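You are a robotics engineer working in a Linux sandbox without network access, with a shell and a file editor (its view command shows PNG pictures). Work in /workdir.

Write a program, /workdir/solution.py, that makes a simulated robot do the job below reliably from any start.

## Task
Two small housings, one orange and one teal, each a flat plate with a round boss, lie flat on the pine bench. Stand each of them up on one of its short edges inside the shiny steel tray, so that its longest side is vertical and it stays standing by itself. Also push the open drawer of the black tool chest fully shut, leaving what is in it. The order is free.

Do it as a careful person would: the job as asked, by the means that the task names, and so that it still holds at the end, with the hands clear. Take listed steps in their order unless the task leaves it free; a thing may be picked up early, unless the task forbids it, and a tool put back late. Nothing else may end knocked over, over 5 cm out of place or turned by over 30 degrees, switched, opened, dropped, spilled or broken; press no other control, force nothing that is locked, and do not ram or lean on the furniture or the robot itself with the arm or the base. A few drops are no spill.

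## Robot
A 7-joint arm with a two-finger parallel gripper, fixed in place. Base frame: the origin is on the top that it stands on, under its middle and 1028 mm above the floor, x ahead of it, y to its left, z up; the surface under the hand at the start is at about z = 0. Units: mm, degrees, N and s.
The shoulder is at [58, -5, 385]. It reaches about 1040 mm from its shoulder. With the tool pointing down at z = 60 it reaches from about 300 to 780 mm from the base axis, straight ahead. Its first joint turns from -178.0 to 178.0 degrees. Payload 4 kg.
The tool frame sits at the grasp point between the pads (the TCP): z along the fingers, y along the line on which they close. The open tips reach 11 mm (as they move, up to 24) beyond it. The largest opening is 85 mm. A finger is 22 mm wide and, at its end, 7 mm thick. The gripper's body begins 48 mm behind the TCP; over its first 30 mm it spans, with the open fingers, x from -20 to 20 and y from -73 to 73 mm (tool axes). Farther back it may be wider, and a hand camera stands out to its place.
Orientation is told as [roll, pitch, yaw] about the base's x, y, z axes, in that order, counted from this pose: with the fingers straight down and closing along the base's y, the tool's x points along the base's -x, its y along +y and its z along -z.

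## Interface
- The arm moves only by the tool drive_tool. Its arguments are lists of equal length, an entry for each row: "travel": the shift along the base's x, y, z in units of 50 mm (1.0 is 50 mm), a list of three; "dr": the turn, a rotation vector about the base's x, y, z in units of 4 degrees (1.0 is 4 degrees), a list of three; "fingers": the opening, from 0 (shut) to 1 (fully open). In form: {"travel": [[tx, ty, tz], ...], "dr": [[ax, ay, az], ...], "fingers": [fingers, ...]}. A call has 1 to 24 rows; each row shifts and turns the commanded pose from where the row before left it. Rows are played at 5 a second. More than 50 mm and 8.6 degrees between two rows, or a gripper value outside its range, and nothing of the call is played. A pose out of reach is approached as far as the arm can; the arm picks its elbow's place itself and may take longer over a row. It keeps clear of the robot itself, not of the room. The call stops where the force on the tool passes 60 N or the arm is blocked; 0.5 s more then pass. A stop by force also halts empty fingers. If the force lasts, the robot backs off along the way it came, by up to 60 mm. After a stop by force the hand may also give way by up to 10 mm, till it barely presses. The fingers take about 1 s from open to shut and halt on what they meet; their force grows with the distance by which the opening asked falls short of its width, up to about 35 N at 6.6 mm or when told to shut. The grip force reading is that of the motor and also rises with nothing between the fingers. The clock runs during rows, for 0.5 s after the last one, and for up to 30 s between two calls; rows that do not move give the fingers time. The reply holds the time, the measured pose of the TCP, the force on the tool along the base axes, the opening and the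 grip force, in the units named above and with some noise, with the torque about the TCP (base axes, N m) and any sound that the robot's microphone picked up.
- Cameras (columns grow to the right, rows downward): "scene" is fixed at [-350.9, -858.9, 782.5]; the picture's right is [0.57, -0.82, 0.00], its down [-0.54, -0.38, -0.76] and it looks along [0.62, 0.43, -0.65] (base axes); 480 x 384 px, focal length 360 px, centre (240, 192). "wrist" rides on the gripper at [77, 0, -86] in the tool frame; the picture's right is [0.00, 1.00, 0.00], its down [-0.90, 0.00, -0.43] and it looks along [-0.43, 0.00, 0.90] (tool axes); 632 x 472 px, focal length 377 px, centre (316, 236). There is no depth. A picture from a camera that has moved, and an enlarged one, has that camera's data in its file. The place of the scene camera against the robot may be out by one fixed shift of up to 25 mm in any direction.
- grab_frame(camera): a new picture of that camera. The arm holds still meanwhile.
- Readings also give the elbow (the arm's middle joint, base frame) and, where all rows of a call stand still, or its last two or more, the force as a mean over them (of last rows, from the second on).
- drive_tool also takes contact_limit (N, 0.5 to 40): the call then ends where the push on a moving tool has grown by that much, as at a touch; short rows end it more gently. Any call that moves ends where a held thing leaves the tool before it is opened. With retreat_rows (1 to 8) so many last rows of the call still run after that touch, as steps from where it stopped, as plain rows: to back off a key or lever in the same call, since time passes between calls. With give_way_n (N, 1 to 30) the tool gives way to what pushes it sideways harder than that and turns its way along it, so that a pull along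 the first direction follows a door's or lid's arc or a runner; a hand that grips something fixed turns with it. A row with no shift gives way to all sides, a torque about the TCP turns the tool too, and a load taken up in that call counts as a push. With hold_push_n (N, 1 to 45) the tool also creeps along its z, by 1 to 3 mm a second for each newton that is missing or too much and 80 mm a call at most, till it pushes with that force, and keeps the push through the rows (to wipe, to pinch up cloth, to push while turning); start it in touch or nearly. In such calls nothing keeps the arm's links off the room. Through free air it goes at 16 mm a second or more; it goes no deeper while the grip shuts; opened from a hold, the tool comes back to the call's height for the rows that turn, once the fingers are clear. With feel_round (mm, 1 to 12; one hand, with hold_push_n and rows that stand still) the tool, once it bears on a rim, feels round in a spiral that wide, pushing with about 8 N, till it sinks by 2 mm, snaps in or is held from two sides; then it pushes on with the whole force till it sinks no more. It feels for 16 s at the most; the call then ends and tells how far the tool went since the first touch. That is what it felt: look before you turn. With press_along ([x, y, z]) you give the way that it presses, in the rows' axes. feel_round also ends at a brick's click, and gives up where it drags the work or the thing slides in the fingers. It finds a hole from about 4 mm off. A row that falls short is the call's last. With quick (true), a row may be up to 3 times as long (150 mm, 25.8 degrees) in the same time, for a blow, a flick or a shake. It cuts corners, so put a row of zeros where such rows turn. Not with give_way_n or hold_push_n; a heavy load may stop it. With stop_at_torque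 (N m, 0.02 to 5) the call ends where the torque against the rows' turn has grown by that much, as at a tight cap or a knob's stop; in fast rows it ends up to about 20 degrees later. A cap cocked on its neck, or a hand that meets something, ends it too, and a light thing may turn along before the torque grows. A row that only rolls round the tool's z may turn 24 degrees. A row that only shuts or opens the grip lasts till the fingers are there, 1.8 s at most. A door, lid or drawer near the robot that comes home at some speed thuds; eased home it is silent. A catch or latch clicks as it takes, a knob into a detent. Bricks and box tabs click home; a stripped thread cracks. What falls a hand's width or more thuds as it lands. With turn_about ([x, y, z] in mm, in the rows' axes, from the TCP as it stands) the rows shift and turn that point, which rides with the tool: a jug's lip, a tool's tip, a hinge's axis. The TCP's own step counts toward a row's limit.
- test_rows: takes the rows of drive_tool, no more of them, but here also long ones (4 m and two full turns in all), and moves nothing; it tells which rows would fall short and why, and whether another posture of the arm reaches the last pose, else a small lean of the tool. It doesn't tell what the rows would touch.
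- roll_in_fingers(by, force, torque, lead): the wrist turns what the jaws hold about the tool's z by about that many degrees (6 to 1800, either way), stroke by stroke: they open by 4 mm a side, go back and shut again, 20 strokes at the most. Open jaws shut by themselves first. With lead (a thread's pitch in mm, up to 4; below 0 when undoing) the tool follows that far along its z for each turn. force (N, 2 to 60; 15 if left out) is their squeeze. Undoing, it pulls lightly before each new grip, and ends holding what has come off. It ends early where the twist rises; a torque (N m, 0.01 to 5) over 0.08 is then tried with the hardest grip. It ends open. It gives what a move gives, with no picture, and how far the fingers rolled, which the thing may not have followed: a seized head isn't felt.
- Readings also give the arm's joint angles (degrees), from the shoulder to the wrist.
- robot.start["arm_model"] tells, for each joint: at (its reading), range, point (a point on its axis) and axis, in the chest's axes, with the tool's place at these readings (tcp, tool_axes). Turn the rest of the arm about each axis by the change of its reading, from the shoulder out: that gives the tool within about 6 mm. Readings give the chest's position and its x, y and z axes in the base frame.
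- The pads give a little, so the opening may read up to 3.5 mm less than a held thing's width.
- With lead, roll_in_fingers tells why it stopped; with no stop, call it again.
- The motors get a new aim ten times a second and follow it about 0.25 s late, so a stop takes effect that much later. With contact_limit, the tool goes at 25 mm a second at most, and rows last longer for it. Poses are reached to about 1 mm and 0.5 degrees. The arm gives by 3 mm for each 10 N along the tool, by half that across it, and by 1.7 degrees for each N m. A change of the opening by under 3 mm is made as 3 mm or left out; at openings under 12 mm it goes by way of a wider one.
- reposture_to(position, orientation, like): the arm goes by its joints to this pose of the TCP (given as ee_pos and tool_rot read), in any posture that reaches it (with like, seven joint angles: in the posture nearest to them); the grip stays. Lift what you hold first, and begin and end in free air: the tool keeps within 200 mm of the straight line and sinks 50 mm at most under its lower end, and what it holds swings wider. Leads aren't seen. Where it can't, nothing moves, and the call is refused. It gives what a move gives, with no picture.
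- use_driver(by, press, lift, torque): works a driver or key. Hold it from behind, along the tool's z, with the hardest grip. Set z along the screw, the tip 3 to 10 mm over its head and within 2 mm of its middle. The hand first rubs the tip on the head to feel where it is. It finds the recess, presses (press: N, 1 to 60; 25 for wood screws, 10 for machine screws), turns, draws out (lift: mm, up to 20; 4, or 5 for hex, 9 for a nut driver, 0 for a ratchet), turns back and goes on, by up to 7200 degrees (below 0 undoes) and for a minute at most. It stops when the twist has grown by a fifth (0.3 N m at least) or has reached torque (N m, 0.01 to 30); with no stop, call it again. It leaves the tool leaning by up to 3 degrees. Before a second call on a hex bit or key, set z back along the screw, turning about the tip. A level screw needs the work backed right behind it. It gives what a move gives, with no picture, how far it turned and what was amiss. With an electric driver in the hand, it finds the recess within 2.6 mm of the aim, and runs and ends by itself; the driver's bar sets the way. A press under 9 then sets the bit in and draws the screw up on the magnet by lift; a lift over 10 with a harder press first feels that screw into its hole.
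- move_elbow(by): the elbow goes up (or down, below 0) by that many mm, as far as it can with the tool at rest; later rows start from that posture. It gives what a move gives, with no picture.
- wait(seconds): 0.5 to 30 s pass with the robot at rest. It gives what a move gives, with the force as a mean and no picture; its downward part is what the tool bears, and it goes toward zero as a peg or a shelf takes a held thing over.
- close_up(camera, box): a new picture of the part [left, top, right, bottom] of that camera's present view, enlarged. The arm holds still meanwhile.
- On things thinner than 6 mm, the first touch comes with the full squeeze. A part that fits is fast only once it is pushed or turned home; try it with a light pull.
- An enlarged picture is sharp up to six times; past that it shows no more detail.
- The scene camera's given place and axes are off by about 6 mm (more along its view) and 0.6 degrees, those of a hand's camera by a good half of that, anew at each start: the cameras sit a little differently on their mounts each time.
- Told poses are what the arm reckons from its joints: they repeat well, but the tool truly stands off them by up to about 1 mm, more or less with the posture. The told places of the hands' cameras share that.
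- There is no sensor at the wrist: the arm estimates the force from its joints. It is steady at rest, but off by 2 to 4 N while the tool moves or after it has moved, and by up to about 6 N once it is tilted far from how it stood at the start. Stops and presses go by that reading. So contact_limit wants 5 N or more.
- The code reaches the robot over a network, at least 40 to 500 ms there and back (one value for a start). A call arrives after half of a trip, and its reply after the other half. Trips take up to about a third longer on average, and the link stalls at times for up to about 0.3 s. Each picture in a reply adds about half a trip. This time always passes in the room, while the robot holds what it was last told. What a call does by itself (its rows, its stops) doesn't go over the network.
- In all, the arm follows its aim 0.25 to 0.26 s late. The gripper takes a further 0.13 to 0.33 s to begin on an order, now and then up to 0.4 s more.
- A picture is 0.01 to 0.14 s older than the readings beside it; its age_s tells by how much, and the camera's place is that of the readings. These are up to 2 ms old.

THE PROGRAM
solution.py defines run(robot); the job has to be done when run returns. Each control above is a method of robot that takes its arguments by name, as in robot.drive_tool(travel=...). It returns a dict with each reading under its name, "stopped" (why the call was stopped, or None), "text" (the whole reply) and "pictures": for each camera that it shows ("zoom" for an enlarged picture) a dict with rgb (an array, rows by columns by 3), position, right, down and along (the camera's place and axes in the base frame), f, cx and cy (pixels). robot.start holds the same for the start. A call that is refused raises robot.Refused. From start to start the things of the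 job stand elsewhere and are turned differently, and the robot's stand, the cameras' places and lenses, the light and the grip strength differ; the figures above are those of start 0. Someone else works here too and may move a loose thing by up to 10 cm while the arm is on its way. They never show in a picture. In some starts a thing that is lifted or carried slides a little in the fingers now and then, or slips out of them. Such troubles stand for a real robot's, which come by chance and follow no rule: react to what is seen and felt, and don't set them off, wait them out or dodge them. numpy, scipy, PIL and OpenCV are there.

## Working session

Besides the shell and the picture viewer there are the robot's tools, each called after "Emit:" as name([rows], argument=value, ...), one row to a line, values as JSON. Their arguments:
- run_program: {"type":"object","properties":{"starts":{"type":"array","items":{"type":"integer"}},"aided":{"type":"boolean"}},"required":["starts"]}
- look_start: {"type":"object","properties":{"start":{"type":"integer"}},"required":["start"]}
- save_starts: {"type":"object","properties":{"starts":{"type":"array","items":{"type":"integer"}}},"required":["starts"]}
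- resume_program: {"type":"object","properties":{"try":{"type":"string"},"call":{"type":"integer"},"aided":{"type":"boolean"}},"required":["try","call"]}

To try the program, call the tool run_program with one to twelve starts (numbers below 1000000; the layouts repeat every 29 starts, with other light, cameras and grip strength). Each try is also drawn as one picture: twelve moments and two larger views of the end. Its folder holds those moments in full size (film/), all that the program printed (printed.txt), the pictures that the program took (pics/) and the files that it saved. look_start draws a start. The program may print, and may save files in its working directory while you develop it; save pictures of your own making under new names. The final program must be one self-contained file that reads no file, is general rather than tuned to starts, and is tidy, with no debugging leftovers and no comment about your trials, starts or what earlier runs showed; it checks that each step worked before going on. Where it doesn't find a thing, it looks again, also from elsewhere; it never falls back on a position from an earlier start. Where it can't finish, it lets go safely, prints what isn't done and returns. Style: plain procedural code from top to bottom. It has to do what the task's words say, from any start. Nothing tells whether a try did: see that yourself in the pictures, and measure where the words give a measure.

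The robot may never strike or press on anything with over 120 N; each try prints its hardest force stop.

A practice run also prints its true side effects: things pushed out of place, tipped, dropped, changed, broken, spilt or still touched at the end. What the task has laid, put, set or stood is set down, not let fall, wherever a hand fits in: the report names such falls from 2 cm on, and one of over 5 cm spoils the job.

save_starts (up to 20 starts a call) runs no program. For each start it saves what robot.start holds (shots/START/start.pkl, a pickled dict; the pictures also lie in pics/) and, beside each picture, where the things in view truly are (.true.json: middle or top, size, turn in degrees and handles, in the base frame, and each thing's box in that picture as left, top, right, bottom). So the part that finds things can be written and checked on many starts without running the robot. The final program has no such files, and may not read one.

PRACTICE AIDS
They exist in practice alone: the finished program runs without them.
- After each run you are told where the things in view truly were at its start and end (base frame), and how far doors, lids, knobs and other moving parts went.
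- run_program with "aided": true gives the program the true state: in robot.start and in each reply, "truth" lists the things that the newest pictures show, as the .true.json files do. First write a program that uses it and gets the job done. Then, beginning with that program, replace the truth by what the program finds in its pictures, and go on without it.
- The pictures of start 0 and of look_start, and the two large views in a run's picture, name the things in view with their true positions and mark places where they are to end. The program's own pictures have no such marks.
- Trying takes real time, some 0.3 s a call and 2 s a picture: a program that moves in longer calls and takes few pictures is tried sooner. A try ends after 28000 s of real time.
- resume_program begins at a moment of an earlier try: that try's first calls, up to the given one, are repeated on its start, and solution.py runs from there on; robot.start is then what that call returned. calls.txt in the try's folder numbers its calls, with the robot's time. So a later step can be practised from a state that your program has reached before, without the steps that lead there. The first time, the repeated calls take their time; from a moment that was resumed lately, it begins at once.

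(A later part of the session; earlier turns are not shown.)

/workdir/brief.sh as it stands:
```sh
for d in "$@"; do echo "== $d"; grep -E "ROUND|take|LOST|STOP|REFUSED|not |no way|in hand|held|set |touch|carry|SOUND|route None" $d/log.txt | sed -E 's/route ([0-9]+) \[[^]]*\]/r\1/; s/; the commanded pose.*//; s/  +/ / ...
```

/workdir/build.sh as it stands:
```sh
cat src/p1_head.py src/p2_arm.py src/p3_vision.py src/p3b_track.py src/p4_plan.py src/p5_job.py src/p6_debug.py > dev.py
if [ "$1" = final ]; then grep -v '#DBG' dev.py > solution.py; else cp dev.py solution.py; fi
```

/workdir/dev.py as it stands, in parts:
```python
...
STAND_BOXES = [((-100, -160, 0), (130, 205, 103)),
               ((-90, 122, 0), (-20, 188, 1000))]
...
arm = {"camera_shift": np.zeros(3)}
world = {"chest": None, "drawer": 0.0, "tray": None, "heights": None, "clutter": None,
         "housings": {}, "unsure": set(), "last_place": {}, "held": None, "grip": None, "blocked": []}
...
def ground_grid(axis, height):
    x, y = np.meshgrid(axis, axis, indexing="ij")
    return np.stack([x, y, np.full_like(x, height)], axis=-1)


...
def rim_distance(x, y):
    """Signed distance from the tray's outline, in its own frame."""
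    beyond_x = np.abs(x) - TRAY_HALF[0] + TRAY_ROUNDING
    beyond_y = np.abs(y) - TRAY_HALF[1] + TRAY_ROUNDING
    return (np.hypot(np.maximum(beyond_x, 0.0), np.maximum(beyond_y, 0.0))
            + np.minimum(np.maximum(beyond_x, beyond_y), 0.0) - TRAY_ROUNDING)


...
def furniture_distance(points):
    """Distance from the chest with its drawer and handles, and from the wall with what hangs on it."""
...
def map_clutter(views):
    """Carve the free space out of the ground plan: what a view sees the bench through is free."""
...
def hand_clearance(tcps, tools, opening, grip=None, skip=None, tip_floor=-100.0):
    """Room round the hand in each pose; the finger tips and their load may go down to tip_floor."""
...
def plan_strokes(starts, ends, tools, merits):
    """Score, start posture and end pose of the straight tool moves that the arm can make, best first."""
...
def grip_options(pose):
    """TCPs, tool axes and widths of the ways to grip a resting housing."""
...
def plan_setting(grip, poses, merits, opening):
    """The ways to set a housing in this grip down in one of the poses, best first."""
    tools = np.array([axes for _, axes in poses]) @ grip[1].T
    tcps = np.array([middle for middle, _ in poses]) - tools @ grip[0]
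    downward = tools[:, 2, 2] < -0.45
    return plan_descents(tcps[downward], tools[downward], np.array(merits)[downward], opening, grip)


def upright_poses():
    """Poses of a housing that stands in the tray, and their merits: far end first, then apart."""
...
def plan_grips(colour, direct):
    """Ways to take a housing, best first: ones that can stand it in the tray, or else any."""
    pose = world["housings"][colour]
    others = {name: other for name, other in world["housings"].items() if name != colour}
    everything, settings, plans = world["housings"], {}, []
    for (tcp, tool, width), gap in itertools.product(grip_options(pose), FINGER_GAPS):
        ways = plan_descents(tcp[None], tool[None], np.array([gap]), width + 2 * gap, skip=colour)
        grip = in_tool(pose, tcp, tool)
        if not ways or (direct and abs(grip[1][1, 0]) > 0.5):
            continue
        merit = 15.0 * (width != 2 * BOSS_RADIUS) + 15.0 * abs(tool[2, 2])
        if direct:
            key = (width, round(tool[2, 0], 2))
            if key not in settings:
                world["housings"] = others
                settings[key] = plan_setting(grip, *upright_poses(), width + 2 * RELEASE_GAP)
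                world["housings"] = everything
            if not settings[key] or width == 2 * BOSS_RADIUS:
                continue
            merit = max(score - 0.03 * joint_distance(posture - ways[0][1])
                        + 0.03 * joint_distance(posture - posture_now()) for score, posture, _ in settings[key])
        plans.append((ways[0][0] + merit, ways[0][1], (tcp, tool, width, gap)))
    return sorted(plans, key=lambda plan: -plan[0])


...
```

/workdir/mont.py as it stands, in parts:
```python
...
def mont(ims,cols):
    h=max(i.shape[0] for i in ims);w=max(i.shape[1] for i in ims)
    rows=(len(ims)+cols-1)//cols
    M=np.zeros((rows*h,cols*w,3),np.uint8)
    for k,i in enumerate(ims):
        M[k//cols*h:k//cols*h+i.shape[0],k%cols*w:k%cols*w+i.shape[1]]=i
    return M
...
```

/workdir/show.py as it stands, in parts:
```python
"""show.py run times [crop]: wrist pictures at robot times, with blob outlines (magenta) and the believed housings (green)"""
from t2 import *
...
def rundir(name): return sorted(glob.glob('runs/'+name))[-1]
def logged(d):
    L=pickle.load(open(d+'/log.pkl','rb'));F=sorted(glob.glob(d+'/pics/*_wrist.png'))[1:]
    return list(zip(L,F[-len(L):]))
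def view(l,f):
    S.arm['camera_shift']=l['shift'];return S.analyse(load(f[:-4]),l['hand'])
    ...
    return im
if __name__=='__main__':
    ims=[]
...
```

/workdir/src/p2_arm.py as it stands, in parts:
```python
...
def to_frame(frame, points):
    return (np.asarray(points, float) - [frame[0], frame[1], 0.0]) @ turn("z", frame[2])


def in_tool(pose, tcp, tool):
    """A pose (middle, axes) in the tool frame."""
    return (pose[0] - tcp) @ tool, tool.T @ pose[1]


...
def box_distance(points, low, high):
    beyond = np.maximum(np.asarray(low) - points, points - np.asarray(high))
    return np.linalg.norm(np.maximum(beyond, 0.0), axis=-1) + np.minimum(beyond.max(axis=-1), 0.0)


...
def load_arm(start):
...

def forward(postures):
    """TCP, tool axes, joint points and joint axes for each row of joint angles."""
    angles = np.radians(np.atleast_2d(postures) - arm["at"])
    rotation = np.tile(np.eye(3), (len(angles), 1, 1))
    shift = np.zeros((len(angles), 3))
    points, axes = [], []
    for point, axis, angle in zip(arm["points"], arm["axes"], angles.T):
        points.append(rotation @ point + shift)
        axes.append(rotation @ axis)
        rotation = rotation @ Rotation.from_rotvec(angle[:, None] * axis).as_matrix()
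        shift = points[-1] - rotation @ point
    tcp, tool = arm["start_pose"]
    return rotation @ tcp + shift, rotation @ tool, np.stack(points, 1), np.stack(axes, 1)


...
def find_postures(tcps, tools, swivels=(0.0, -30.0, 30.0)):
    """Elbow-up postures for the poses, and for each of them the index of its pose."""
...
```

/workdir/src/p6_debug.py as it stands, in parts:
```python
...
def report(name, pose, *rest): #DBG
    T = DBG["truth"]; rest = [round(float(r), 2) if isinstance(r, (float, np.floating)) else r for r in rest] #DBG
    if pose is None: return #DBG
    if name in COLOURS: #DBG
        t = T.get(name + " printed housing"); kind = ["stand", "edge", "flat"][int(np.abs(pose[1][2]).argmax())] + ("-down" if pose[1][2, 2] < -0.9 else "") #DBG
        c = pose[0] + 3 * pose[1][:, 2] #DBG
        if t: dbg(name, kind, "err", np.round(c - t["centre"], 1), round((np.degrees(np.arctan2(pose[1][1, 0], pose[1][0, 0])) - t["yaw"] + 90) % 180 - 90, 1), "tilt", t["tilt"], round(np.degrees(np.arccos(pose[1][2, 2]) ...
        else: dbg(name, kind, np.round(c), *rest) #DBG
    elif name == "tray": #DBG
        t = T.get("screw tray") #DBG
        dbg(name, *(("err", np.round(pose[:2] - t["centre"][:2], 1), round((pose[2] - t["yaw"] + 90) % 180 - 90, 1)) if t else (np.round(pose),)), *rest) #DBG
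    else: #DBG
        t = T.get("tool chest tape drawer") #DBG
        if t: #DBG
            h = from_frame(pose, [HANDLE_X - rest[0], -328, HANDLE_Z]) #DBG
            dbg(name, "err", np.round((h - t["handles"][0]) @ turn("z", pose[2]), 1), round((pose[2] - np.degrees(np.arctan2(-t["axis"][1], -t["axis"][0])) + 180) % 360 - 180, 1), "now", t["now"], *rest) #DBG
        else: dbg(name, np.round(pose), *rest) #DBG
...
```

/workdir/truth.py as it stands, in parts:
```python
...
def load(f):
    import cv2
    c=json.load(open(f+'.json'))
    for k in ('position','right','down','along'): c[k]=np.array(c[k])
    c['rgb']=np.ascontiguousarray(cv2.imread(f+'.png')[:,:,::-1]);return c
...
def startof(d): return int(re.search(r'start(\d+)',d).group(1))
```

```bash
cd /workdir; sed -i 's/np.degrees(np.arccos(pose\[1\]\[2, 2\]))/np.degrees(np.arccos(np.clip(pose[1][2, 2], -1, 1)))/' src/p6_debug.py; cut -c1-130 runs/013_start13/log.txt | sed -E 's/  +/ /g' | head -110
```

```text
19 chest err [-32. -8. 0.5] 0.0 now 120.0 140.0
19 tray err [3. 0.5] -0.3 0.98
19 orange flat err [2.8 0.3 0. ] 0.2 tilt 0 0.0 1.03 0.33 0.45
19 teal flat err [1.9 1.1 0. ] 0.2 tilt 0 0.0 1.06
19 route 3 [-125. 43. 0. 110. 109. -66. -30.]
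41 chest err [ 9.7 -0. 0.5] 0.3 now 120.0 112.0 0.65
44 route 1 [-114. 85. 0. 48. 114. -83. -45.]
52 SOUND heard: thud
59 push 15.0 -0.3 True [ 1.7 0.4 -1.4]
66 route 1 [-114. 62. 0. 61. 120. -82. -57.]
68 chest err [-1.6 1.4 0.5] 0.3 now -0.0 0.75 0.76
68 ROUND orange
68 route 1 [-69. 32. 30. 111. 144. -66. -20.]
73 tray err [0. 2.] 1.4 0.91
73 orange flat err [-0.4 1.4 0. ] 0.6 tilt 0 0.0 1.04
73 route 1 [-38. 62. 30. 98. 164. -71. 27.]
79 take orange 6 40.0 11.0 45 61.5
79 orange flat err [-0.3 -0.3 0. ] 0.3 tilt 0 0.0 1.04 sight [ 0.1 -1.7 0. ]
85 orange flat err [ 0.1 -0.8 0. ] 0.4 tilt 0 0.0 1.03 sight [ 0.4 -0.5 0. ]
90 orange flat err [ 0.5 -1. 0. ] -0.1 tilt 0 0.0 1.0 sight [0.8 0.3 0. ]
90 grip 40.0 29.8 [-0.3, -3.2, 2.6]
93 in hand [-1.1 -0.6 -0.8] 0.6 1.02 40.0
93 orange flat err [-0.6 1. -0.5] -0.4 tilt 0 nan 1.02 held
93 route 2 [-37. 51. 0. 122. 92. 44. 10.] carry top 165 len 411 direct 179
102 set [-33. -18. 29.] -45 27.3
102 in hand [-2.1 -0.6 -0.9] -0.5 1.04 40.0
102 orange stand err [ 0.3 -0.4 -1.2] -7.5 tilt 90 90.0 1.04 held
102 rim 0.99
109 touch True [ 0.4 0.2 -1.1] 40.0
116 route 1 [ -41. 33. 0. 105. 38. 44. -107.]
126 tray err [2. 1.] 0.0 1.0
126 orange stand err [ 1. -0.8 0. ] -1.1 tilt 90 90.0 0.98
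126 ROUND teal
126 route 2 [-21. 37. 30. 102. 140. -69. -29.]
137 teal flat err [-1.2 0.6 0. ] 0.6 tilt 0 0.0 1.05
137 route 1 [ -7. 44. 30. 124. 123. -40. -4.]
141 take teal 22 50.0 11.0 15 69.1
141 teal flat err [-0.6 -0.7 0. ] 0.3 tilt 0 0.0 1.06 sight [ 0.6 -1.4 0. ]
147 teal flat err [-0.3 -0.7 0. ] 0.4 tilt 0 0.0 1.06 sight [0.3 0. 0. ]
152 teal flat err [ 0.2 -1.1 0. ] -0.0 tilt 0 0.0 0.93 sight [-0.2 -0.4 0. ]
152 grip 49.9 29.7 [-0.1, -2.5, 0.8]
154 in hand [-2.2 0.2 0.7] -0.1 0.96 49.9
154 teal flat err [-0.1 1. -0.5] -0.4 tilt 0 nan 0.96 held
154 route 1 [-15. 44. 30. 127. 115. -39. -13.] carry top 99 len 44 direct 44
156 set [ 98. 276. 7.] 15 51.1
156 in hand [-2.4 -0.4 0.9] -0.3 0.92 49.9
156 teal flat err [0.1 0.6 0. ] -0.3 tilt 0 0.1 0.92 held
156 rim 0.0
163 touch True [-0.6 -0. -0.1] 49.9
170 route 1 [-31. 34. 30. 107. 137. -64. -34.]
174 teal flat err [-1. 0.9 0. ] 0.6 tilt 0 0.0 1.05
174 route 1 [-15. 44. 30. 127. 114. -39. -12.]
178 take teal 28 50.0 11.0 15 69.5
178 teal flat err [-0.8 -0. 0. ] 0.7 tilt 0 0.0 1.06 sight [ 0.3 -0.9 0. ]
184 teal flat err [-0.8 -0.4 0. ] 0.6 tilt 0 0.0 0.89 sight [-0. -0.4 0. ]
190 teal flat err [-0.6 -0.1 0. ] 0.1 tilt 0 0.0 0.57 sight [-0.9 -0.1 0. ]
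190 grip 49.9 29.7 [-0.5, -0.8, -0.2]
192 in hand [-2.2 -0.2 0.7] 0.1 0.75 49.9
192 teal flat err [ 0. 0.7 -0.4] -0.5 tilt 0 0.1 0.75 held
192 route 1 [-15. 44. 30. 127. 115. -39. -13.] carry top 100 len 2 direct 2
193 set [ 98. 276. 7.] 15 52.0
193 in hand [-1.7 -0.4 0.5] 0.5 0.72 49.9
193 teal flat err [-0.1 -0.1 0.1] -0.4 tilt 0 0.0 0.72 held
193 rim 0.0
200 touch True [-0.6 -0. 0.1] 49.9
207 route 1 [-31. 34. 30. 107. 137. -64. -34.]
211 teal flat err [-0.2 0.4 0. ] -0.1 tilt 0 0.0 1.05
211 route 1 [-15. 44. 30. 127. 115. -39. -12.]
216 take teal 28 50.0 11.0 15 69.5
216 teal flat err [-0.4 -0.3 0. ] -0.1 tilt 0 0.0 1.06 sight [-0.2 -0.7 0. ]
222 teal flat err [-0.5 -0.9 0. ] -0.5 tilt 0 0.0 0.85 sight [-0.1 -0.6 0. ]
227 teal flat err [-0.2 -0.8 0. ] 0.2 tilt 0 0.0 0.61 sight [-0.8 -0.5 0. ]
227 grip 49.9 29.3 [0.6, -0.8, 0.9]
230 in hand [-2.5 -0.5 0.5] -0.2 0.79 49.9
230 teal flat err [0.6 0.7 0.2] -0.1 tilt 0 0.0 0.79 held
230 route 1 [-15. 44. 30. 127. 115. -38. -13.] carry top 100 len 1 direct 1
231 set [ 98. 276. 7.] 15 52.0
231 in hand [-2.4 -0.3 0.4] 0.1 0.74 49.9
231 teal flat err [ 0.3 0.7 -0.4] -0.6 tilt 0 0.0 0.74 held
231 rim 0.0
238 touch True [-0.3 0. 0. ] 49.9
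245 route 1 [-31. 34. 30. 107. 137. -64. -34.]
249 teal flat err [-0.8 0.8 0. ] 0.7 tilt 0 0.0 1.05
249 ROUND teal
249 route 1 [-38. 23. 30. 129. 141. -55. -23.]
252 teal flat err [-0.7 1.1 0. ] 0.5 tilt 0 0.0 1.05
252 route 1 [-15. 44. 30. 127. 114. -39. -12.]
256 take teal 28 50.0 11.0 15 69.4
256 teal flat err [-0.6 -0.1 0. ] 0.3 tilt 0 0.0 1.05 sight [ 0.1 -1.2 0. ]
262 teal flat err [-0.7 -0.3 0. ] 0.7 tilt 0 0.0 0.86 sight [-0.1 -0.2 0. ]
268 teal flat err [-0.4 -1.1 0. ] 0.3 tilt 0 0.0 0.61 sight [-0.8 -0. 0. ]
268 grip 49.9 30.3 [0.7, -0.7, -0.4]
270 in hand [-1.5 -0. 0.2] 1.0 0.74 49.9
270 teal flat err [-0.6 0.3 -0.6] 0.5 tilt 0 0.0 0.74 held
270 route 1 [-15. 44. 30. 127. 114. -39. -12.] carry top 100 len 1 direct 1
271 set [ 98. 276. 7.] 15 52.0
271 in hand [-2.3 -0.3 1.1] -0.2 0.76 49.9
271 teal flat err [0. 0.1 0.4] 0.5 tilt 0 0.0 0.76 held
271 rim 0.0
278 touch True [-0.4 -0.2 0.1] 49.9
285 route 1 [-31. 34. 30. 107. 137. -64. -34.]
289 teal flat err [-0.5 1.2 0. ] 0.6 tilt 0 0.0 1.05
289 route 1 [-15. 44. 30. 127. 114. -39. -12.]
293 take teal 28 50.0 11.0 15 69.5
293 teal flat err [-0.4 0.2 0. ] 0.7 tilt 0 0.0 1.06 sight [ 0.1 -1. 0. ]
299 teal flat err [-0.5 -0.1 0. ] 0.6 tilt 0 0.0 0.89 sight [-0.1 -0.3 0. ]
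304 teal flat err [-0.1 -0.6 0. ] -0.4 tilt 0 0.0 0.59 sight [-0.7 0.3 0. ]
304 grip 49.9 29.7 [-0.5, 0.2, 0.4]
307 in hand [-1.9 -0.4 0.2] 0.8 0.75 49.9
307 teal flat err [-0.2 0.4 -0.1] -0.4 tilt 0 0.0 0.75 held
```

```bash
cd /workdir && sh brief.sh runs/013_start8 | grep -v "held$" | head -130
```

```text
== runs/013_start8
54 SOUND heard: thud
72 ROUND orange
90 take orange 2 40.0 11.0 -35 57.0
97 not ready [ 0. 0. 30.]
125 take orange 34 40.0 11.0 15 69.1
141 in hand [-1.4 -0.4 0.1] -0.0 1.03 40.2
141 r1 carry top 101 len 81 direct 81
144 set [ 58. 264. 7.] 15 51.9
144 in hand [-2.2 -0.4 0.7] -0.2 1.03 40.2
151 touch True [-0. 0.3 0.2] 40.2
168 take orange 26 40.0 11.0 15 68.0
184 in hand [-0.3 -0.9 0.8] -0.3 1.04 40.2
184 r1 carry top 101 len 3 direct 3
186 set [ 58. 264. 7.] 15 52.7
186 in hand [-0.1 -0.5 0.5] -0.0 1.04 40.2
194 touch True [-0.6 -0.1 -0.1] 40.2
206 ROUND teal
228 take teal 12 40.0 11.0 -40 59.2
241 not ready [0. 0. 0.]
271 take teal 6 40.0 11.0 55 59.2
286 in hand [-0.3 -0. 1.8] 0.6 1.03 40.2
286 r2 carry top 165 len 384 direct 138
299 set [45. 0. 29.] -35 36.1
299 in hand [-3. -0.5 4. ] -5.2 1.03 40.2
299 r1 carry top 128 len 18 direct 5
302 set [45. 0. 29.] -30 38.2
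302 in hand [0.7 0.2 0.1] 0.0 1.03 40.2
310 touch True [-0. -0.1 0.7] 40.2
325 ROUND orange
342 take orange 18 40.0 11.0 15 67.9
358 in hand [-0.2 -0.8 0.8] -0.3 1.04 40.2
358 r1 carry top 101 len 2 direct 2
359 set [ 59. 263. 7.] 15 52.7
359 in hand [-0.4 -0.8 0.5] -0.3 1.04 40.2
367 touch True [-0.2 -0.3 1.9] 40.2
383 take orange 18 40.0 11.0 15 67.9
399 in hand [-0.6 -0.4 0.1] -0.1 1.03 40.2
399 r1 carry top 101 len 2 direct 2
401 set [ 59. 263. 7.] 15 52.8
401 in hand [-0.8 -0.5 0.6] -0.2 1.04 40.2
408 touch True [-0.1 0.2 -0.1] 40.2
424 take orange 18 40.0 11.0 15 68.0
440 in hand [-0.3 -0.4 0.5] -0.1 1.03 40.2
440 r1 carry top 101 len 1 direct 1
442 set [ 59. 263. 7.] 15 52.7
442 in hand [-0. -0.8 0.3] -0.2 1.04 40.2
450 touch True [-0.2 0.1 -0.3] 40.2
462 ROUND orange
471 take orange 18 40.0 11.0 15 68.3
486 in hand [-0.2 -0.8 0.5] -0.2 1.04 40.2
486 r1 carry top 101 len 1 direct 1
488 set [ 59. 263. 7.] 15 52.7
488 in hand [-0.2 -0.6 0.6] -0.2 1.04 40.2
496 touch True [-0.2 -0.4 -0.1] 40.2
513 take orange 18 40.0 11.0 15 67.9
528 in hand [-1. -1. 2.4] 1.9 1.04 40.2
528 r1 carry top 101 len 1 direct 1
530 set [ 59. 263. 7.] 15 52.7
530 in hand [-1.2 -0.7 2.5] 1.9 1.04 40.2
537 touch True [0.4 0.2 2.7] 40.2
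554 take orange 18 40.0 11.0 15 68.0
570 in hand [-1. -1. 0.5] -0.3 1.03 40.2
570 r1 carry top 101 len 1 direct 1
572 set [ 59. 263. 7.] 15 52.8
572 in hand [-0.6 -0.8 0.6] -0.4 1.04 40.2
579 touch True [ 0.2 -0.3 -0. ] 40.2
591 ROUND orange
600 take orange 18 40.0 11.0 15 68.3
615 in hand [-0.3 -0.5 0.8] -0.1 1.04 40.2
615 r1 carry top 101 len 2 direct 2
617 set [ 59. 263. 7.] 15 52.6
617 in hand [-0.6 -0.6 0.6] -0.2 1.04 40.2
625 touch True [-0.4 0.1 0. ] 40.2
642 take orange 18 40.0 11.0 15 68.0
657 in hand [-0.9 -0.1 0.7] 0.1 1.04 40.2
657 r1 carry top 101 len 0 direct 0
659 set [ 59. 263. 7.] 15 52.8
659 in hand [-0.8 -1.1 0.5] 0.1 1.03 40.2
659 STOP stopped in row 10: the held thing left the tool
662 LOST [299. 235. 56.]
662 touch True [-0.2 -0.2 30.6] 0.4
682 take orange 28 50.0 11.0 -15 67.6
698 in hand [-0.2 -0.8 0. ] -0.1 1.05 49.9
698 r1 carry top 99 len 38 direct 38
700 set [ 59. 263. 7.] -15 53.3
700 in hand [-0.3 -0.5 0.5] 0.4 1.06 49.9
708 touch True [-0.1 0.1 0.2] 49.9
725 ROUND orange
735 take orange 26 40.0 11.0 15 68.4
751 in hand [-0.3 -0.9 0.8] -0.3 1.04 40.2
751 r1 carry top 101 len 1 direct 1
752 set [ 59. 263. 7.] 15 52.7
752 in hand [-0.4 -0.7 0.6] -0.2 1.04 40.2
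760 touch True [-0.1 0.2 -0. ] 40.2
777 take orange 18 40.0 11.0 15 68.0
793 in hand [-0.4 -0.7 0.8] -0.1 1.03 40.2
793 r1 carry top 102 len 1 direct 1
795 set [ 59. 263. 7.] 15 52.8
795 in hand [-0.4 -0.8 0.5] -0.0 1.04 40.2
802 touch True [ 0. -0.5 0.1] 40.2
819 take orange 18 40.0 11.0 15 68.0
835 in hand [-0.3 -0.7 1. ] -0.2 1.04 40.2
835 r1 carry top 101 len 1 direct 1
837 set [ 59. 263. 7.] 15 52.7
837 in hand [-0.4 -0.7 0.4] -0.2 1.04 40.2
844 touch True [ 0.1 -0. -0.2] 40.2
856 ROUND orange
865 take orange 18 40.0 11.0 15 68.3
881 in hand [-1.2 -0.5 3.6] 1.4 1.04 40.2
881 r1 carry top 101 len 1 direct 1
883 set [ 59. 263. 7.] 15 52.6
883 in hand [-1. -1. 3.4] 1.4 1.04 40.2
890 touch True [0.3 0. 6.4] 40.2
907 take orange 26 40.0 11.0 15 68.0
923 in hand [-0.8 -0.7 0.5] -0.2 1.04 40.2
923 r1 carry top 101 len 2 direct 2
924 set [ 59. 263. 7.] 15 52.6
924 in hand [-0.7 -0.5 0.5] -0.2 1.03 40.2
932 touch True [ 0.6 -0.3 0. ] 40.2
949 take orange 18 40.0 11.0 15 67.9
964 in hand [-0.4 -0.8 0.4] 0.1 1.03 40.2
964 r1 carry top 101 len 2 direct 2
966 set [ 59. 263. 7.] 15 52.6
966 in hand [-0.4 -0.8 0.1] -0.2 1.03 40.2
974 touch True [0.1 0.2 0.1] 40.2
986 ROUND orange
995 take orange 18 40.0 11.0 15 68.3
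1011 in hand [-0.8 -1. 0.9] -0.1 1.03 40.2
1011 r1 carry top 101 len 0 direct 0
```

```bash
cd /workdir && sh build.sh && cat > replay.py <<'EOF'
from show import *
np.set_printoptions(suppress=True,linewidth=200)
def replay(name,t):
    """world as at robot time t of a logged run, clutter rebuilt from its survey and pair views"""
    d=rundir(name);s=startof(d);P=logged(d)
    S.load_arm(pickle.load(open(f'shots/{s%29}/start.pkl','rb')));S.world.update(heights=None,clutter=None)
    sh=P[6][0]['shift'];S.world.update(P[5][0]['world']);S.map_clutter([view(dict(l,shift=sh),f) for l,f in P[:5]])
    for k,(l,f) in enumerate(P[:-1]):
        if k>8 and l['t']<=t+.5 and 1<l['t']-P[k-1][0]['t']<2.5 and 160<l['hand'][0][2]<280:
            S.world.update(P[k+1][0]['world']);S.map_clutter([view(*P[k-1]),view(l,f)])
    l=min((l for l,f in P),key=lambda l:abs(l['t']-t));S.world.update(l['world']);S.world['blocked']=[]
    S.arm['reply']={'joint angles':l['q'],'t':l['t'],'width':l['hand'][2]};S.arm['aim']=l['hand'][:2]
    return l
def plan_picture(marks=()):
    h=S.world['heights'];im=cv2.cvtColor((255-h*2).astype(np.uint8),cv2.COLOR_GRAY2BGR);g=S.ground_grid(S.PLAN_AXIS,20.)
    im[S.furniture_distance(g)<0]=(60,60,60);im[S.box_distance(g,*S.STAND_BOXES[0])<0]=(200,120,120)
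    l=S.to_frame(S.world['tray'],g);im[np.abs(S.rim_distance(l[...,0],l[...,1]))<3]=(255,0,0)
    for c,(m,a) in S.world['housings'].items(): im[S.box_distance((g-m)@a*[1,1,0],-S.PLATE_HALF,S.PLATE_HALF)<0]=(0,120,255) if c=='orange' else (150,150,0)
    im=cv2.resize(im,None,fx=2,fy=2,interpolation=cv2.INTER_NEAREST)
    for p,col in marks: cv2.circle(im,(int((p[1]+902)/2),int((p[0]+902)/2)),1,col,-1)
    return np.ascontiguousarray(im[::-1,::-1][50:650,150:750])
def why(colour):
    pose=S.world['housings'][colour]
    for tcp,tool,width in S.grip_options(pose):
        grip=S.in_tool(pose,tcp,tool)
        if abs(grip[1][1,0])>.5 or width<25 or abs(tool[2,0])<.4: continue
        room=S.hand_clearance(tcp[None],tool[None],width+12,None,colour)[0];above=S.hand_clearance((tcp+S.HOVER)[None],tool[None],85.)[0]
        q=S.find_postures((tcp+S.HOVER)[None],tool[None])[0];w=S.plan_strokes((tcp+S.HOVER)[None],tcp[None],tool[None],np.zeros(1))
        H=S.world['housings'];S.world['housings']={k:v for k,v in H.items() if k!=colour};n=len(S.plan_setting(grip,*S.upright_poses(),width+14));S.world['housings']=H
        print(round(np.degrees(np.arcsin(tool[2,0]))),'toward',np.round(tool[:2,2],1),'room',round(room),round(above),'postures',len(q),'strokes',len(w),'settings',n)
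if __name__=='__main__':
    ims=[]
    for name,t,c in (('013_start13',141,'teal'),('013_start13',178,'teal'),('013_start8',125,'orange'),('013_start8',168,'orange')):
        replay(name,t);print(name,t,np.round(S.world['housings'][c][0]));why(c);ims.append(plan_picture())
    cv2.imwrite('v/a.png',mont(ims,2))
EOF
python3 replay.py
```

```text
013_start13 141 [375. -88.   7.]
-45 toward [0.7 0. ] room 4 13 postures 0 strokes 0 settings 97
-40 toward [0.6 0. ] room 4 27 postures 0 strokes 0 settings 23
-35 toward [0.6 0. ] room 5 34 postures 0 strokes 0 settings 3
45 toward [-0.7 -0. ] room -12 -31 postures 4 strokes 0 settings 49
50 toward [-0.8 -0. ] room -30 -50 postures 2 strokes 0 settings 188
55 toward [-0.8 -0.1] room -47 -61 postures 2 strokes 0 settings 231
-45 toward [-0.7 -0. ] room -12 -31 postures 5 strokes 0 settings 97
-40 toward [-0.6 -0. ] room -5 -29 postures 5 strokes 0 settings 23
-35 toward [-0.6 -0. ] room 3 -44 postures 5 strokes 0 settings 3
45 toward [0.7 0. ] room 4 13 postures 0 strokes 0 settings 49
50 toward [0.8 0. ] room 1 1 postures 0 strokes 0 settings 188
55 toward [0.8 0.1] room -9 -9 postures 0 strokes 0 settings 231
013_start13 178 [ 368. -133.    7.]
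-45 toward [-0.7  0.3] room 6 -11 postures 5 strokes 0 settings 97
-40 toward [-0.6  0.2] room 11 -29 postures 5 strokes 0 settings 23
-35 toward [-0.5  0.2] room 14 -44 postures 5 strokes 0 settings 3
45 toward [ 0.7 -0.3] room -9 -9 postures 0 strokes 0 settings 49
50 toward [ 0.7 -0.3] room -28 -28 postures 0 strokes 0 settings 188
55 toward [ 0.8 -0.3] room -45 -45 postures 0 strokes 0 settings 231
-45 toward [ 0.7 -0.3] room -9 -9 postures 0 strokes 0 settings 97
-40 toward [ 0.6 -0.2] room 11 11 postures 0 strokes 0 settings 23
-35 toward [ 0.5 -0.2] room 33 33 postures 0 strokes 0 settings 3
45 toward [-0.7  0.3] room 6 -11 postures 4 strokes 0 settings 49
50 toward [-0.7  0.3] room -5 -25 postures 4 strokes 0 settings 188
55 toward [-0.8  0.3] room -20 -39 postures 4 strokes 0 settings 231
013_start8 125 [334. 160.   7.]
-45 toward [0.6 0.3] room -23 -23 postures 0 strokes 0 settings 291
-40 toward [0.6 0.3] room -3 -3 postures 0 strokes 0 settings 253
-35 toward [0.5 0.2] room 18 18 postures 0 strokes 0 settings 89
45 toward [-0.6 -0.3] room -13 1 postures 4 strokes 0 settings 224
50 toward [-0.7 -0.3] room -24 18 postures 4 strokes 0 settings 377
55 toward [-0.7 -0.4] room -33 18 postures 4 strokes 0 settings 409
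-45 toward [-0.6 -0.3] room -13 1 postures 5 strokes 0 settings 263
-40 toward [-0.6 -0.3] room -5 -8 postures 5 strokes 0 settings 253
-35 toward [-0.5 -0.2] room -5 -4 postures 5 strokes 0 settings 89
45 toward [0.6 0.3] room -23 -23 postures 0 strokes 0 settings 201
50 toward [0.7 0.3] room -41 -41 postures 0 strokes 0 settings 388
55 toward [0.7 0.4] room -57 -57 postures 0 strokes 0 settings 417
013_start8 168 [300. 234.   7.]
-45 toward [ 0.7 -0. ] room -18 10 postures 0 strokes 0 settings 263
-40 toward [ 0.6 -0. ] room -6 18 postures 0 strokes 0 settings 257
-35 toward [ 0.6 -0. ] room 7 30 postures 0 strokes 0 settings 89
45 toward [-0.7  0. ] room -3 13 postures 4 strokes 0 settings 197
50 toward [-0.8  0. ] room -10 29 postures 4 strokes 1 settings 357
55 toward [-0.8  0. ] room -22 27 postures 4 strokes 2 settings 386
-45 toward [-0.7  0. ] room -5 13 postures 4 strokes 0 settings 282
-40 toward [-0.6  0. ] room -5 4 postures 4 strokes 0 settings 270
-35 toward [-0.6  0. ] room -5 6 postures 4 strokes 0 settings 89
45 toward [ 0.7 -0. ] room 12 52 postures 0 strokes 0 settings 217
50 toward [ 0.8 -0. ] room -1 38 postures 0 strokes 0 settings 357
55 toward [ 0.8 -0. ] room -13 23 postures 2 strokes 0 settings 386
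```

View /workdir/v/a.png

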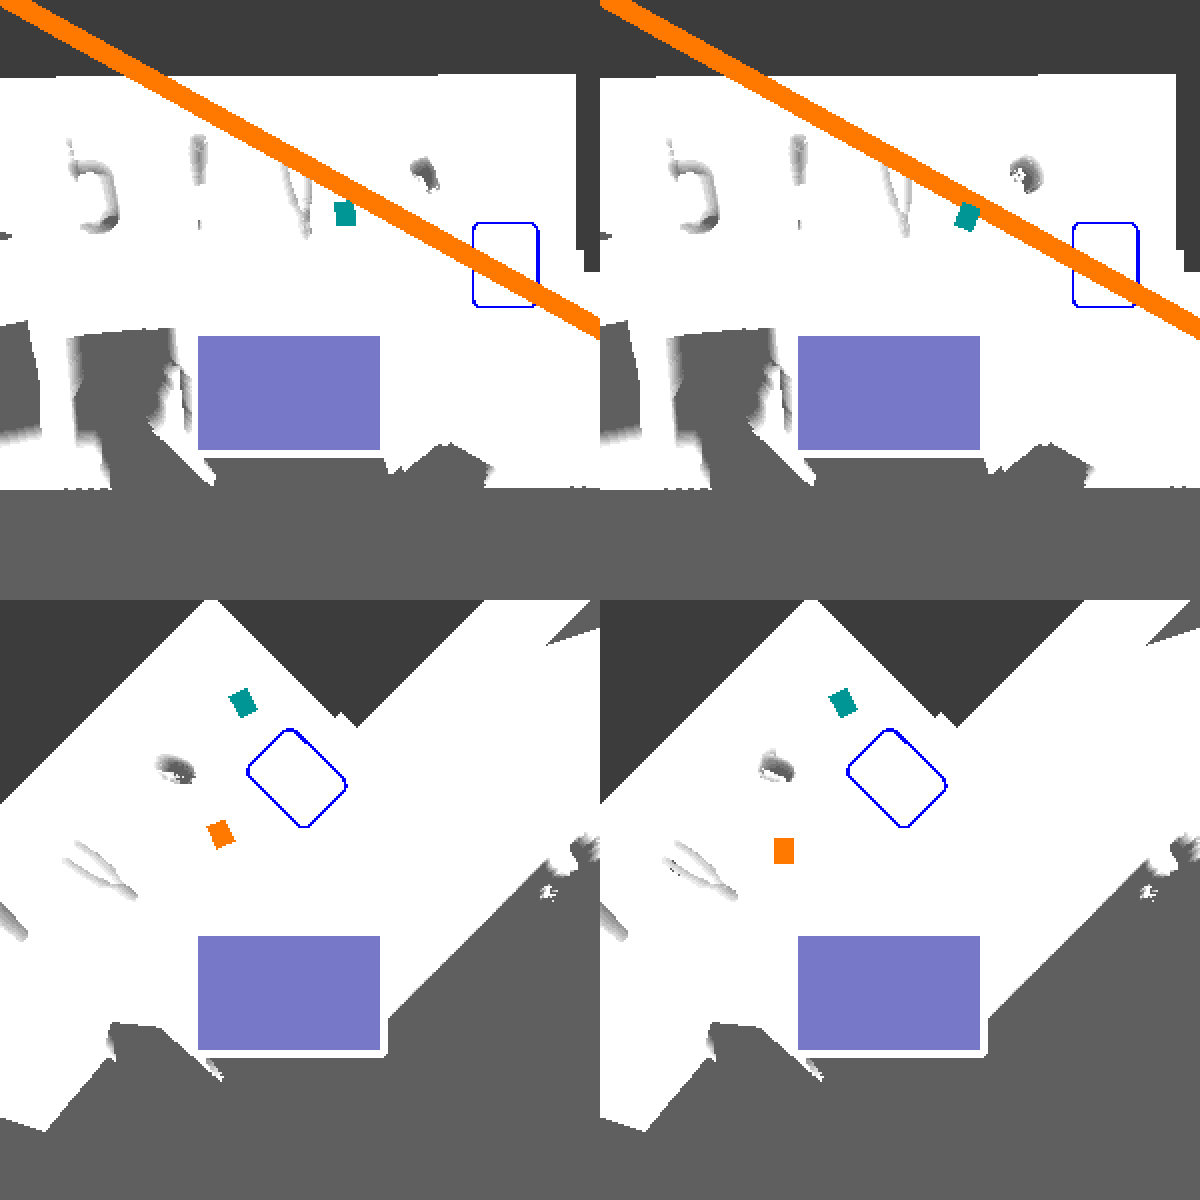

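```bash
cd /workdir && awk '$1>=228 && $1<=272' runs/013_start8/log.txt | sed -E 's/  +/ /g' | cut -c1-130; sh brief.sh runs/013_start3 runs/013_start7 runs/013_start9 runs/013_start10 runs/013_start11 runs/013_start12 | grep -vE "held$|ROUND|thud"
```

```text
228 take teal 12 40.0 11.0 -40 59.2
228 teal flat err [1.9 1.3 0. ] -0.2 tilt 0 0.0 1.06 sight [ 2.9 -0.3 0. ]
235 teal flat err [2.3 1.9 0. ] -0.2 tilt 0 0.0 1.06 sight [0.4 0.7 0. ]
241 teal flat err [-25.5 -10.9 0. ] 2.5 tilt 0 0.0 0.03 sight [-27.5 -12.2 0. ]
241 grip 40.2 40.7 [2.0, 1.7, 1.4]
241 not ready [0. 0. 0.]
249 route 1 [ 6. 31. -30. 115. -114. -30. 93.]
260 teal flat err [-0.8 1.8 0. ] 0.2 tilt 0 nan 1.05
260 route 2 [-27. 69. -30. 131. 17. -55. 39.]
271 take teal 6 40.0 11.0 55 59.2
271 teal flat err [-0.2 1.5 0. ] -0.1 tilt 0 nan 1.06 sight [ 0.6 -0.3 0. ]
== runs/013_start3
21 route None [-126. 43. 0. 108. 110. -67. -31.]
21 no way None
31 route None [-130. 73. -30. 42. -30. 84. 109.]
31 no way None
35 route None [-125. 54. 0. 80. 115. -73. -49.]
35 no way None
102 take orange 2 40.0 11.0 -35 57.8
117 in hand [-0.5 -0.3 3.3] 0.3 1.04 40.0
117 r2 carry top 117 len 263 direct 249
122 STOP the held thing left the tool
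126 LOST [ 310. -328. 111.]
126 no way the held thing left the tool
151 take orange 44 40.0 11.0 -15 67.9
166 in hand [-2.5 -0.3 0.9] -0.0 1.03 40.0
166 r2 carry top 122 len 440 direct 425
172 set [ 19. 646. 7.] -15 50.1
172 in hand [-2.6 -0.1 0.1] 0.1 1.04 40.0
179 touch True [-0.2 0.1 -0. ] 40.0
216 take orange 4 40.0 11.0 55 55.2
228 STOP stopped in row 7: the held thing left the tool
230 LOST [311. 251. 85.]
264 take teal 24 40.0 11.0 55 72.9
278 in hand [-1.1 -0. 4. ] 2.2 1.03 40.0
278 r2 carry top 219 len 380 direct 198
289 set [45. 0. 29.] -35 35.6
289 in hand [1. 0.1 5.3] 1.0 1.04 40.0
289 r2 carry top 227 len 169 direct 157
302 r1 carry top 228 len 160 direct 158
313 set [45. 0. 29.] -35 35.7
313 in hand [ 3.7 0.4 13.8] -1.5 1.05 40.0
313 r1 carry top 138 len 15 direct 15
315 set [45. 0. 29.] -33 39.2
315 in hand [ 0.3 -0.3 0.1] 0.1 1.05 40.0
322 touch True [ 0. -0.5 -0.3] 40.0
360 take orange 2 40.0 11.0 45 58.2
376 in hand [-1. -0.1 -0.3] 1.0 1.01 40.0
376 route None [-77. 54. 30. 125. -95. 68. -9.]
376 no way None
380 r3 carry top 240 len 921 direct 678
394 set [-33. 0. 29.] -45 27.5
394 in hand [2. 0.3 9.1] -3.6 1.02 40.0
394 r1 carry top 131 len 11 direct 11
396 set [-33. 0. 29.] -41 41.1
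396 in hand [-0.2 -0.1 -0.2] -0.0 1.01 40.0
403 touch True [-0.2 0.3 0.8] 40.0
== runs/013_start7
79 take orange 4 40.0 11.0 15 67.8
94 in hand [-0.3 0.4 -0. ] 0.8 1.01 40.0
94 r3 carry top 166 len 551 direct 507
101 set [-194. -177. 7.] 15 51.2
101 in hand [-0.2 0.5 -0.1] 0.9 1.02 40.0
109 touch True [0.2 0.4 0. ] 40.0
132 take orange 12 40.0 11.0 55 72.5
147 in hand [-0.3 0.3 1.4] 0.9 1.01 40.0
147 r3 carry top 166 len 599 direct 291
160 set [45. 0. 29.] -35 35.1
160 in hand [-1.1 0.7 0.7] 0.0 1.02 40.0
167 touch True [0.5 0. 0.8] 40.0
202 take teal 12 40.0 11.0 55 69.5
218 in hand [-2. -0. 5.3] 2.6 1.01 40.0
218 r2 carry top 126 len 296 direct 288
227 set [-45. -0. 29.] -38 39.8
227 in hand [ 0.5 0.6 -4.6] -3.6 1.03 40.0
227 r1 carry top 126 len 5 direct 5
228 set [-45. -0. 29.] -34 42.2
228 in hand [-0.1 -0.3 0.1] -0.1 1.03 40.0
236 touch True [0.1 0.4 1.3] 40.0
== runs/013_start9
88 take orange 24 40.0 11.0 50 71.5
104 in hand [-0.2 -1.1 1.2] 1.5 1.02 40.0
104 r2 carry top 123 len 293 direct 257
116 set [45. -0. 29.] -40 32.5
116 in hand [-1.2 -0.6 0. ] -0.4 1.03 40.0
124 touch True [ 0.7 -0.4 0.2] 40.0
162 take teal 12 40.0 11.0 55 77.3
178 in hand [-2.9 -1. 3.1] 2.2 1.02 40.0
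178 r2 carry top 147 len 213 direct 201
188 set [-45. -0. 29.] -35 40.9
188 in hand [-1.9 -0.5 -0.5] -0.6 1.05 40.0
196 touch True [ 0.5 0. -0.6] 40.0
== runs/013_start10
78 take orange 24 40.0 11.0 55 75.8
93 in hand [ 0.2 -0.4 1.8] 0.3 1.02 39.9
93 r2 carry top 134 len 267 direct 259
93 STOP the held thing left the tool
95 LOST [345. -86. 105.]
95 no way the held thing left the tool
111 take orange 24 40.0 11.0 55 75.8
125 in hand [ 0.1 -0.5 2.3] 0.8 1.02 39.9
125 r2 carry top 133 len 225 direct 220
134 set [45. 0. 29.] -35 36.3
134 in hand [-1. 0.1 1.6] -0.5 1.02 39.9
141 touch True [ 1.2 -0.7 5.6] 39.9
180 take teal 36 50.0 11.0 15 69.4
194 in hand [-1.2 -0.7 1.2] -0.2 1.05 50.2
194 r1 carry top 99 len 98 direct 97
196 set [ 9. 247. 7.] 15 56.5
196 in hand [-0.8 -0.4 0.9] -0.1 1.03 50.2
203 touch True [ 0.5 -0.8 -0.1] 50.2
219 take teal 28 50.0 11.0 15 69.4
234 in hand [-1.3 -0.5 1.2] 0.7 1.03 50.2
234 r1 carry top 99 len 1 direct 1
235 set [ 9. 247. 7.] 15 58.0
235 in hand [-1.2 -0.4 1.2] 0.5 1.03 50.2
242 touch True [ 0.4 -0. -0. ] 50.2
258 take teal 30 50.0 11.0 15 69.4
264 not ready [ 0. 0. 30.]
295 take teal 2 40.0 11.0 -35 55.9
310 in hand [-2.3 -0.3 1.1] -1.1 1.03 39.9
310 r3 carry top 143 len 475 direct 296
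322 set [-33. 0. 29.] 55 23.4
322 in hand [-3.1 0. 2. ] -0.8 1.01 39.9
329 touch True [1.9 0.7 3.7] 39.9
== runs/013_start11
90 take orange 4 40.0 11.0 -35 47.5
102 not ready [0. 0. 0.]
126 take orange 36 40.0 11.0 15 67.4
142 in hand [ 0.4 -0.3 -0.1] -0.8 1.03 40.0
142 r1 carry top 102 len 239 direct 234
145 set [-232. -20. 7.] 15 54.6
145 in hand [0.6 0.2 0. ] 0.1 1.03 40.0
152 touch True [-0.1 -0.6 -0.2] 40.0
171 take orange 24 40.0 11.0 55 72.5
185 in hand [ 0.4 -0. 2.5] 0.1 1.02 40.0
185 r2 carry top 159 len 303 direct 276
197 set [45. -0. 29.] -35 34.5
197 in hand [-0.4 -0.4 2. ] -0.8 1.03 40.0
204 touch True [0.3 0.3 2.5] 40.0
236 take teal 24 40.0 11.0 15 69.2
251 in hand [0.1 0. 1.1] -0.2 1.03 40.0
251 r2 carry top 156 len 437 direct 408
255 set [-216. -125. 7.] 15 52.6
255 in hand [-0.8 -0.6 6.3] 1.4 1.05 40.0
255 r1 carry top 107 len 7 direct 7
257 set [-216. -125. 7.] 14 53.8
257 in hand [0.3 0.1 0.1] 0.3 1.05 40.0
264 touch True [ 0.5 -0. -0.5] 40.0
288 take teal 12 40.0 11.0 55 76.1
303 in hand [0.2 0.2 2.3] 0.1 1.03 40.0
303 r3 carry top 205 len 453 direct 237
315 set [-45. 0. 29.] -35 38.2
315 in hand [-1.2 -0.3 1.5] -1.0 0.91 40.0
322 touch True [0.7 0.1 2.2] 40.0
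== runs/013_start12
79 take orange 50 50.0 11.0 -15 68.1
93 in hand [-0.3 0.2 0.1] -0.5 1.03 50.0
93 r2 carry top 108 len 266 direct 259
97 set [ 32. 549. 7.] -15 52.4
97 in hand [ 0.2 -0.3 1.6] -4.3 1.05 50.0
97 r1 carry top 101 len 15 direct 3
100 set [ 32. 549. 7.] -11 52.5
100 in hand [-0.4 0.4 -0.4] -0.4 1.05 50.0
106 touch True [-0.5 0. 0.1] 50.0
128 take orange 42 40.0 11.0 -15 68.7
134 not ready [ 0. 0. 30.]
166 take orange 34 50.0 11.0 -15 68.1
180 in hand [-4.2 0.3 0.7] -0.5 1.03 50.0
180 r1 carry top 100 len 53 direct 53
183 set [ -8. 519. 7.] -15 52.7
183 in hand [-4.3 -0.3 0.9] -0.3 1.06 50.0
190 touch True [ 0. 0.3 -0.2] 50.0
218 take teal 24 40.0 11.0 55 73.4
229 STOP stopped in row 6: the held thing left the tool
231 LOST [299. 88. 80.]
245 take teal 24 40.0 11.0 55 73.0
259 in hand [-0.2 -0.2 3.1] 0.2 1.02 40.0
259 r2 carry top 126 len 243 direct 234
270 set [45. -0. 29.] -35 35.5
270 in hand [ 3.3 -0.4 11. ] 2.0 1.04 40.0
270 r1 carry top 135 len 11 direct 11
272 set [45. -0. 29.] -37 39.5
272 in hand [-0. 0.4 -0. ] -0.7 1.05 40.0
279 touch True [0.2 0.1 0.4] 40.0
309 take orange 28 40.0 11.0 15 68.1
323 in hand [-1. 0.2 0. ] -0.2 1.03 40.0
323 r1 carry top 101 len 3 direct 3
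324 set [-24. 519. 7.] 15 51.0
324 in hand [-1.1 0.1 0.1] -0.1 1.03 40.0
331 touch True [-0.3 0.1 -0.3] 40.0
353 take orange 28 50.0 11.0 -15 67.6
366 in hand [ 0.1 0.3 -0.5] -0.3 1.06 50.0
366 r1 carry top 99 len 51 direct 51
368 set [ 15. 550. 7.] -15 57.2
368 in hand [-0.5 0.2 -0.6] -0.2 1.06 50.0
375 touch True [ 0.3 -0.1 -0.1] 50.0
396 take orange 2 40.0 11.0 -35 52.9
410 in hand [-1.7 -0.2 0.8] -0.9 1.03 40.0
410 r2 carry top 116 len 562 direct 533
420 set [-33. 0. 29.] 55 21.0
420 in hand [0.7 0. 2.2] 3.8 1.0 40.0
420 r1 carry top 117 len 3 direct 3
422 set [-33. 0. 29.] 51 24.0
422 in hand [ 0.2 0.2 -0.4] -0.5 0.99 40.0
429 touch True [ 0.3 -0.2 -0.5] 40.0
```

```bash
cd /workdir && awk '$1>=88 && $1<=126' runs/013_start11/log.txt | sed -E 's/  +/ /g' | cut -c1-130; awk '$1>=288 && $1<=316' runs/013_start3/log.txt | sed -E 's/  +/ /g' | cut -c1-130; python3 show.py full 013_start8 241 013_start11 102 013_start3 289,313
```

```text
90 take orange 4 40.0 11.0 -35 47.5
90 orange flat err [-2.4 2.3 0. ] 0.1 tilt 0 0.0 1.04 sight [-2.8 4.1 0. ]
96 orange flat err [-3.5 3.3 0. ] 0.0 tilt 0 0.0 1.01 sight [-1.1 1.1 0. ]
102 orange flat err [-12.1 19.4 0. ] -0.6 tilt 0 0.0 0.08 sight [-10.7 16.1 0. ]
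102 grip 40.0 36.1 [-0.8, 2.3, 0.1]
102 not ready [0. 0. 0.]
109 route 1 [-45. 38. -30. 102. -5. 57. 122.]
120 tray err [0. 1.5] 0.9 0.99
120 orange flat err [ 0.5 -1.6 0. ] -0.0 tilt 0 0.0 1.04
120 teal flat err [-0.1 -1.1 0. ] -0.6 tilt 0 0.0 1.0
120 route 1 [-31. 47. -30. 120. 24. 33. 124.]
126 take orange 36 40.0 11.0 15 67.4
126 orange flat err [ 1.1 -0.7 0. ] 0.2 tilt 0 0.0 1.04 sight [0.6 1. 0. ]
289 set [45. 0. 29.] -35 35.6
289 in hand [1. 0.1 5.3] 1.0 1.04 40.0
289 teal stand err [-1. 0.9 5.5] -25.1 tilt 89 90.2 1.04 held
289 rim 0.56
289 route 2 [-89. 36. 0. 99. -34. 50. 112.] carry top 227 len 169 direct 157
302 tray err [0.5 0. ] 0.0 0.82
302 route 1 [-82. 47. 0. 113. -70. 37. -35.] carry top 228 len 160 direct 158
313 set [45. 0. 29.] -35 35.7
313 in hand [ 3.7 0.4 13.8] -1.5 1.05 40.0
313 teal stand err [-2.9 0.5 14. ] -52.2 tilt 92 90.1 1.05 held
313 SLID
313 route 1 [-81. 44. 0. 113. -65. 37. -40.] carry top 138 len 15 direct 15
315 set [45. 0. 29.] -33 39.2
315 in hand [ 0.3 -0.3 0.1] 0.1 1.05 40.0
315 teal stand err [2.1 0.4 0.7] -47.1 tilt 90 90.1 1.05 held
315 rim 1.0
```

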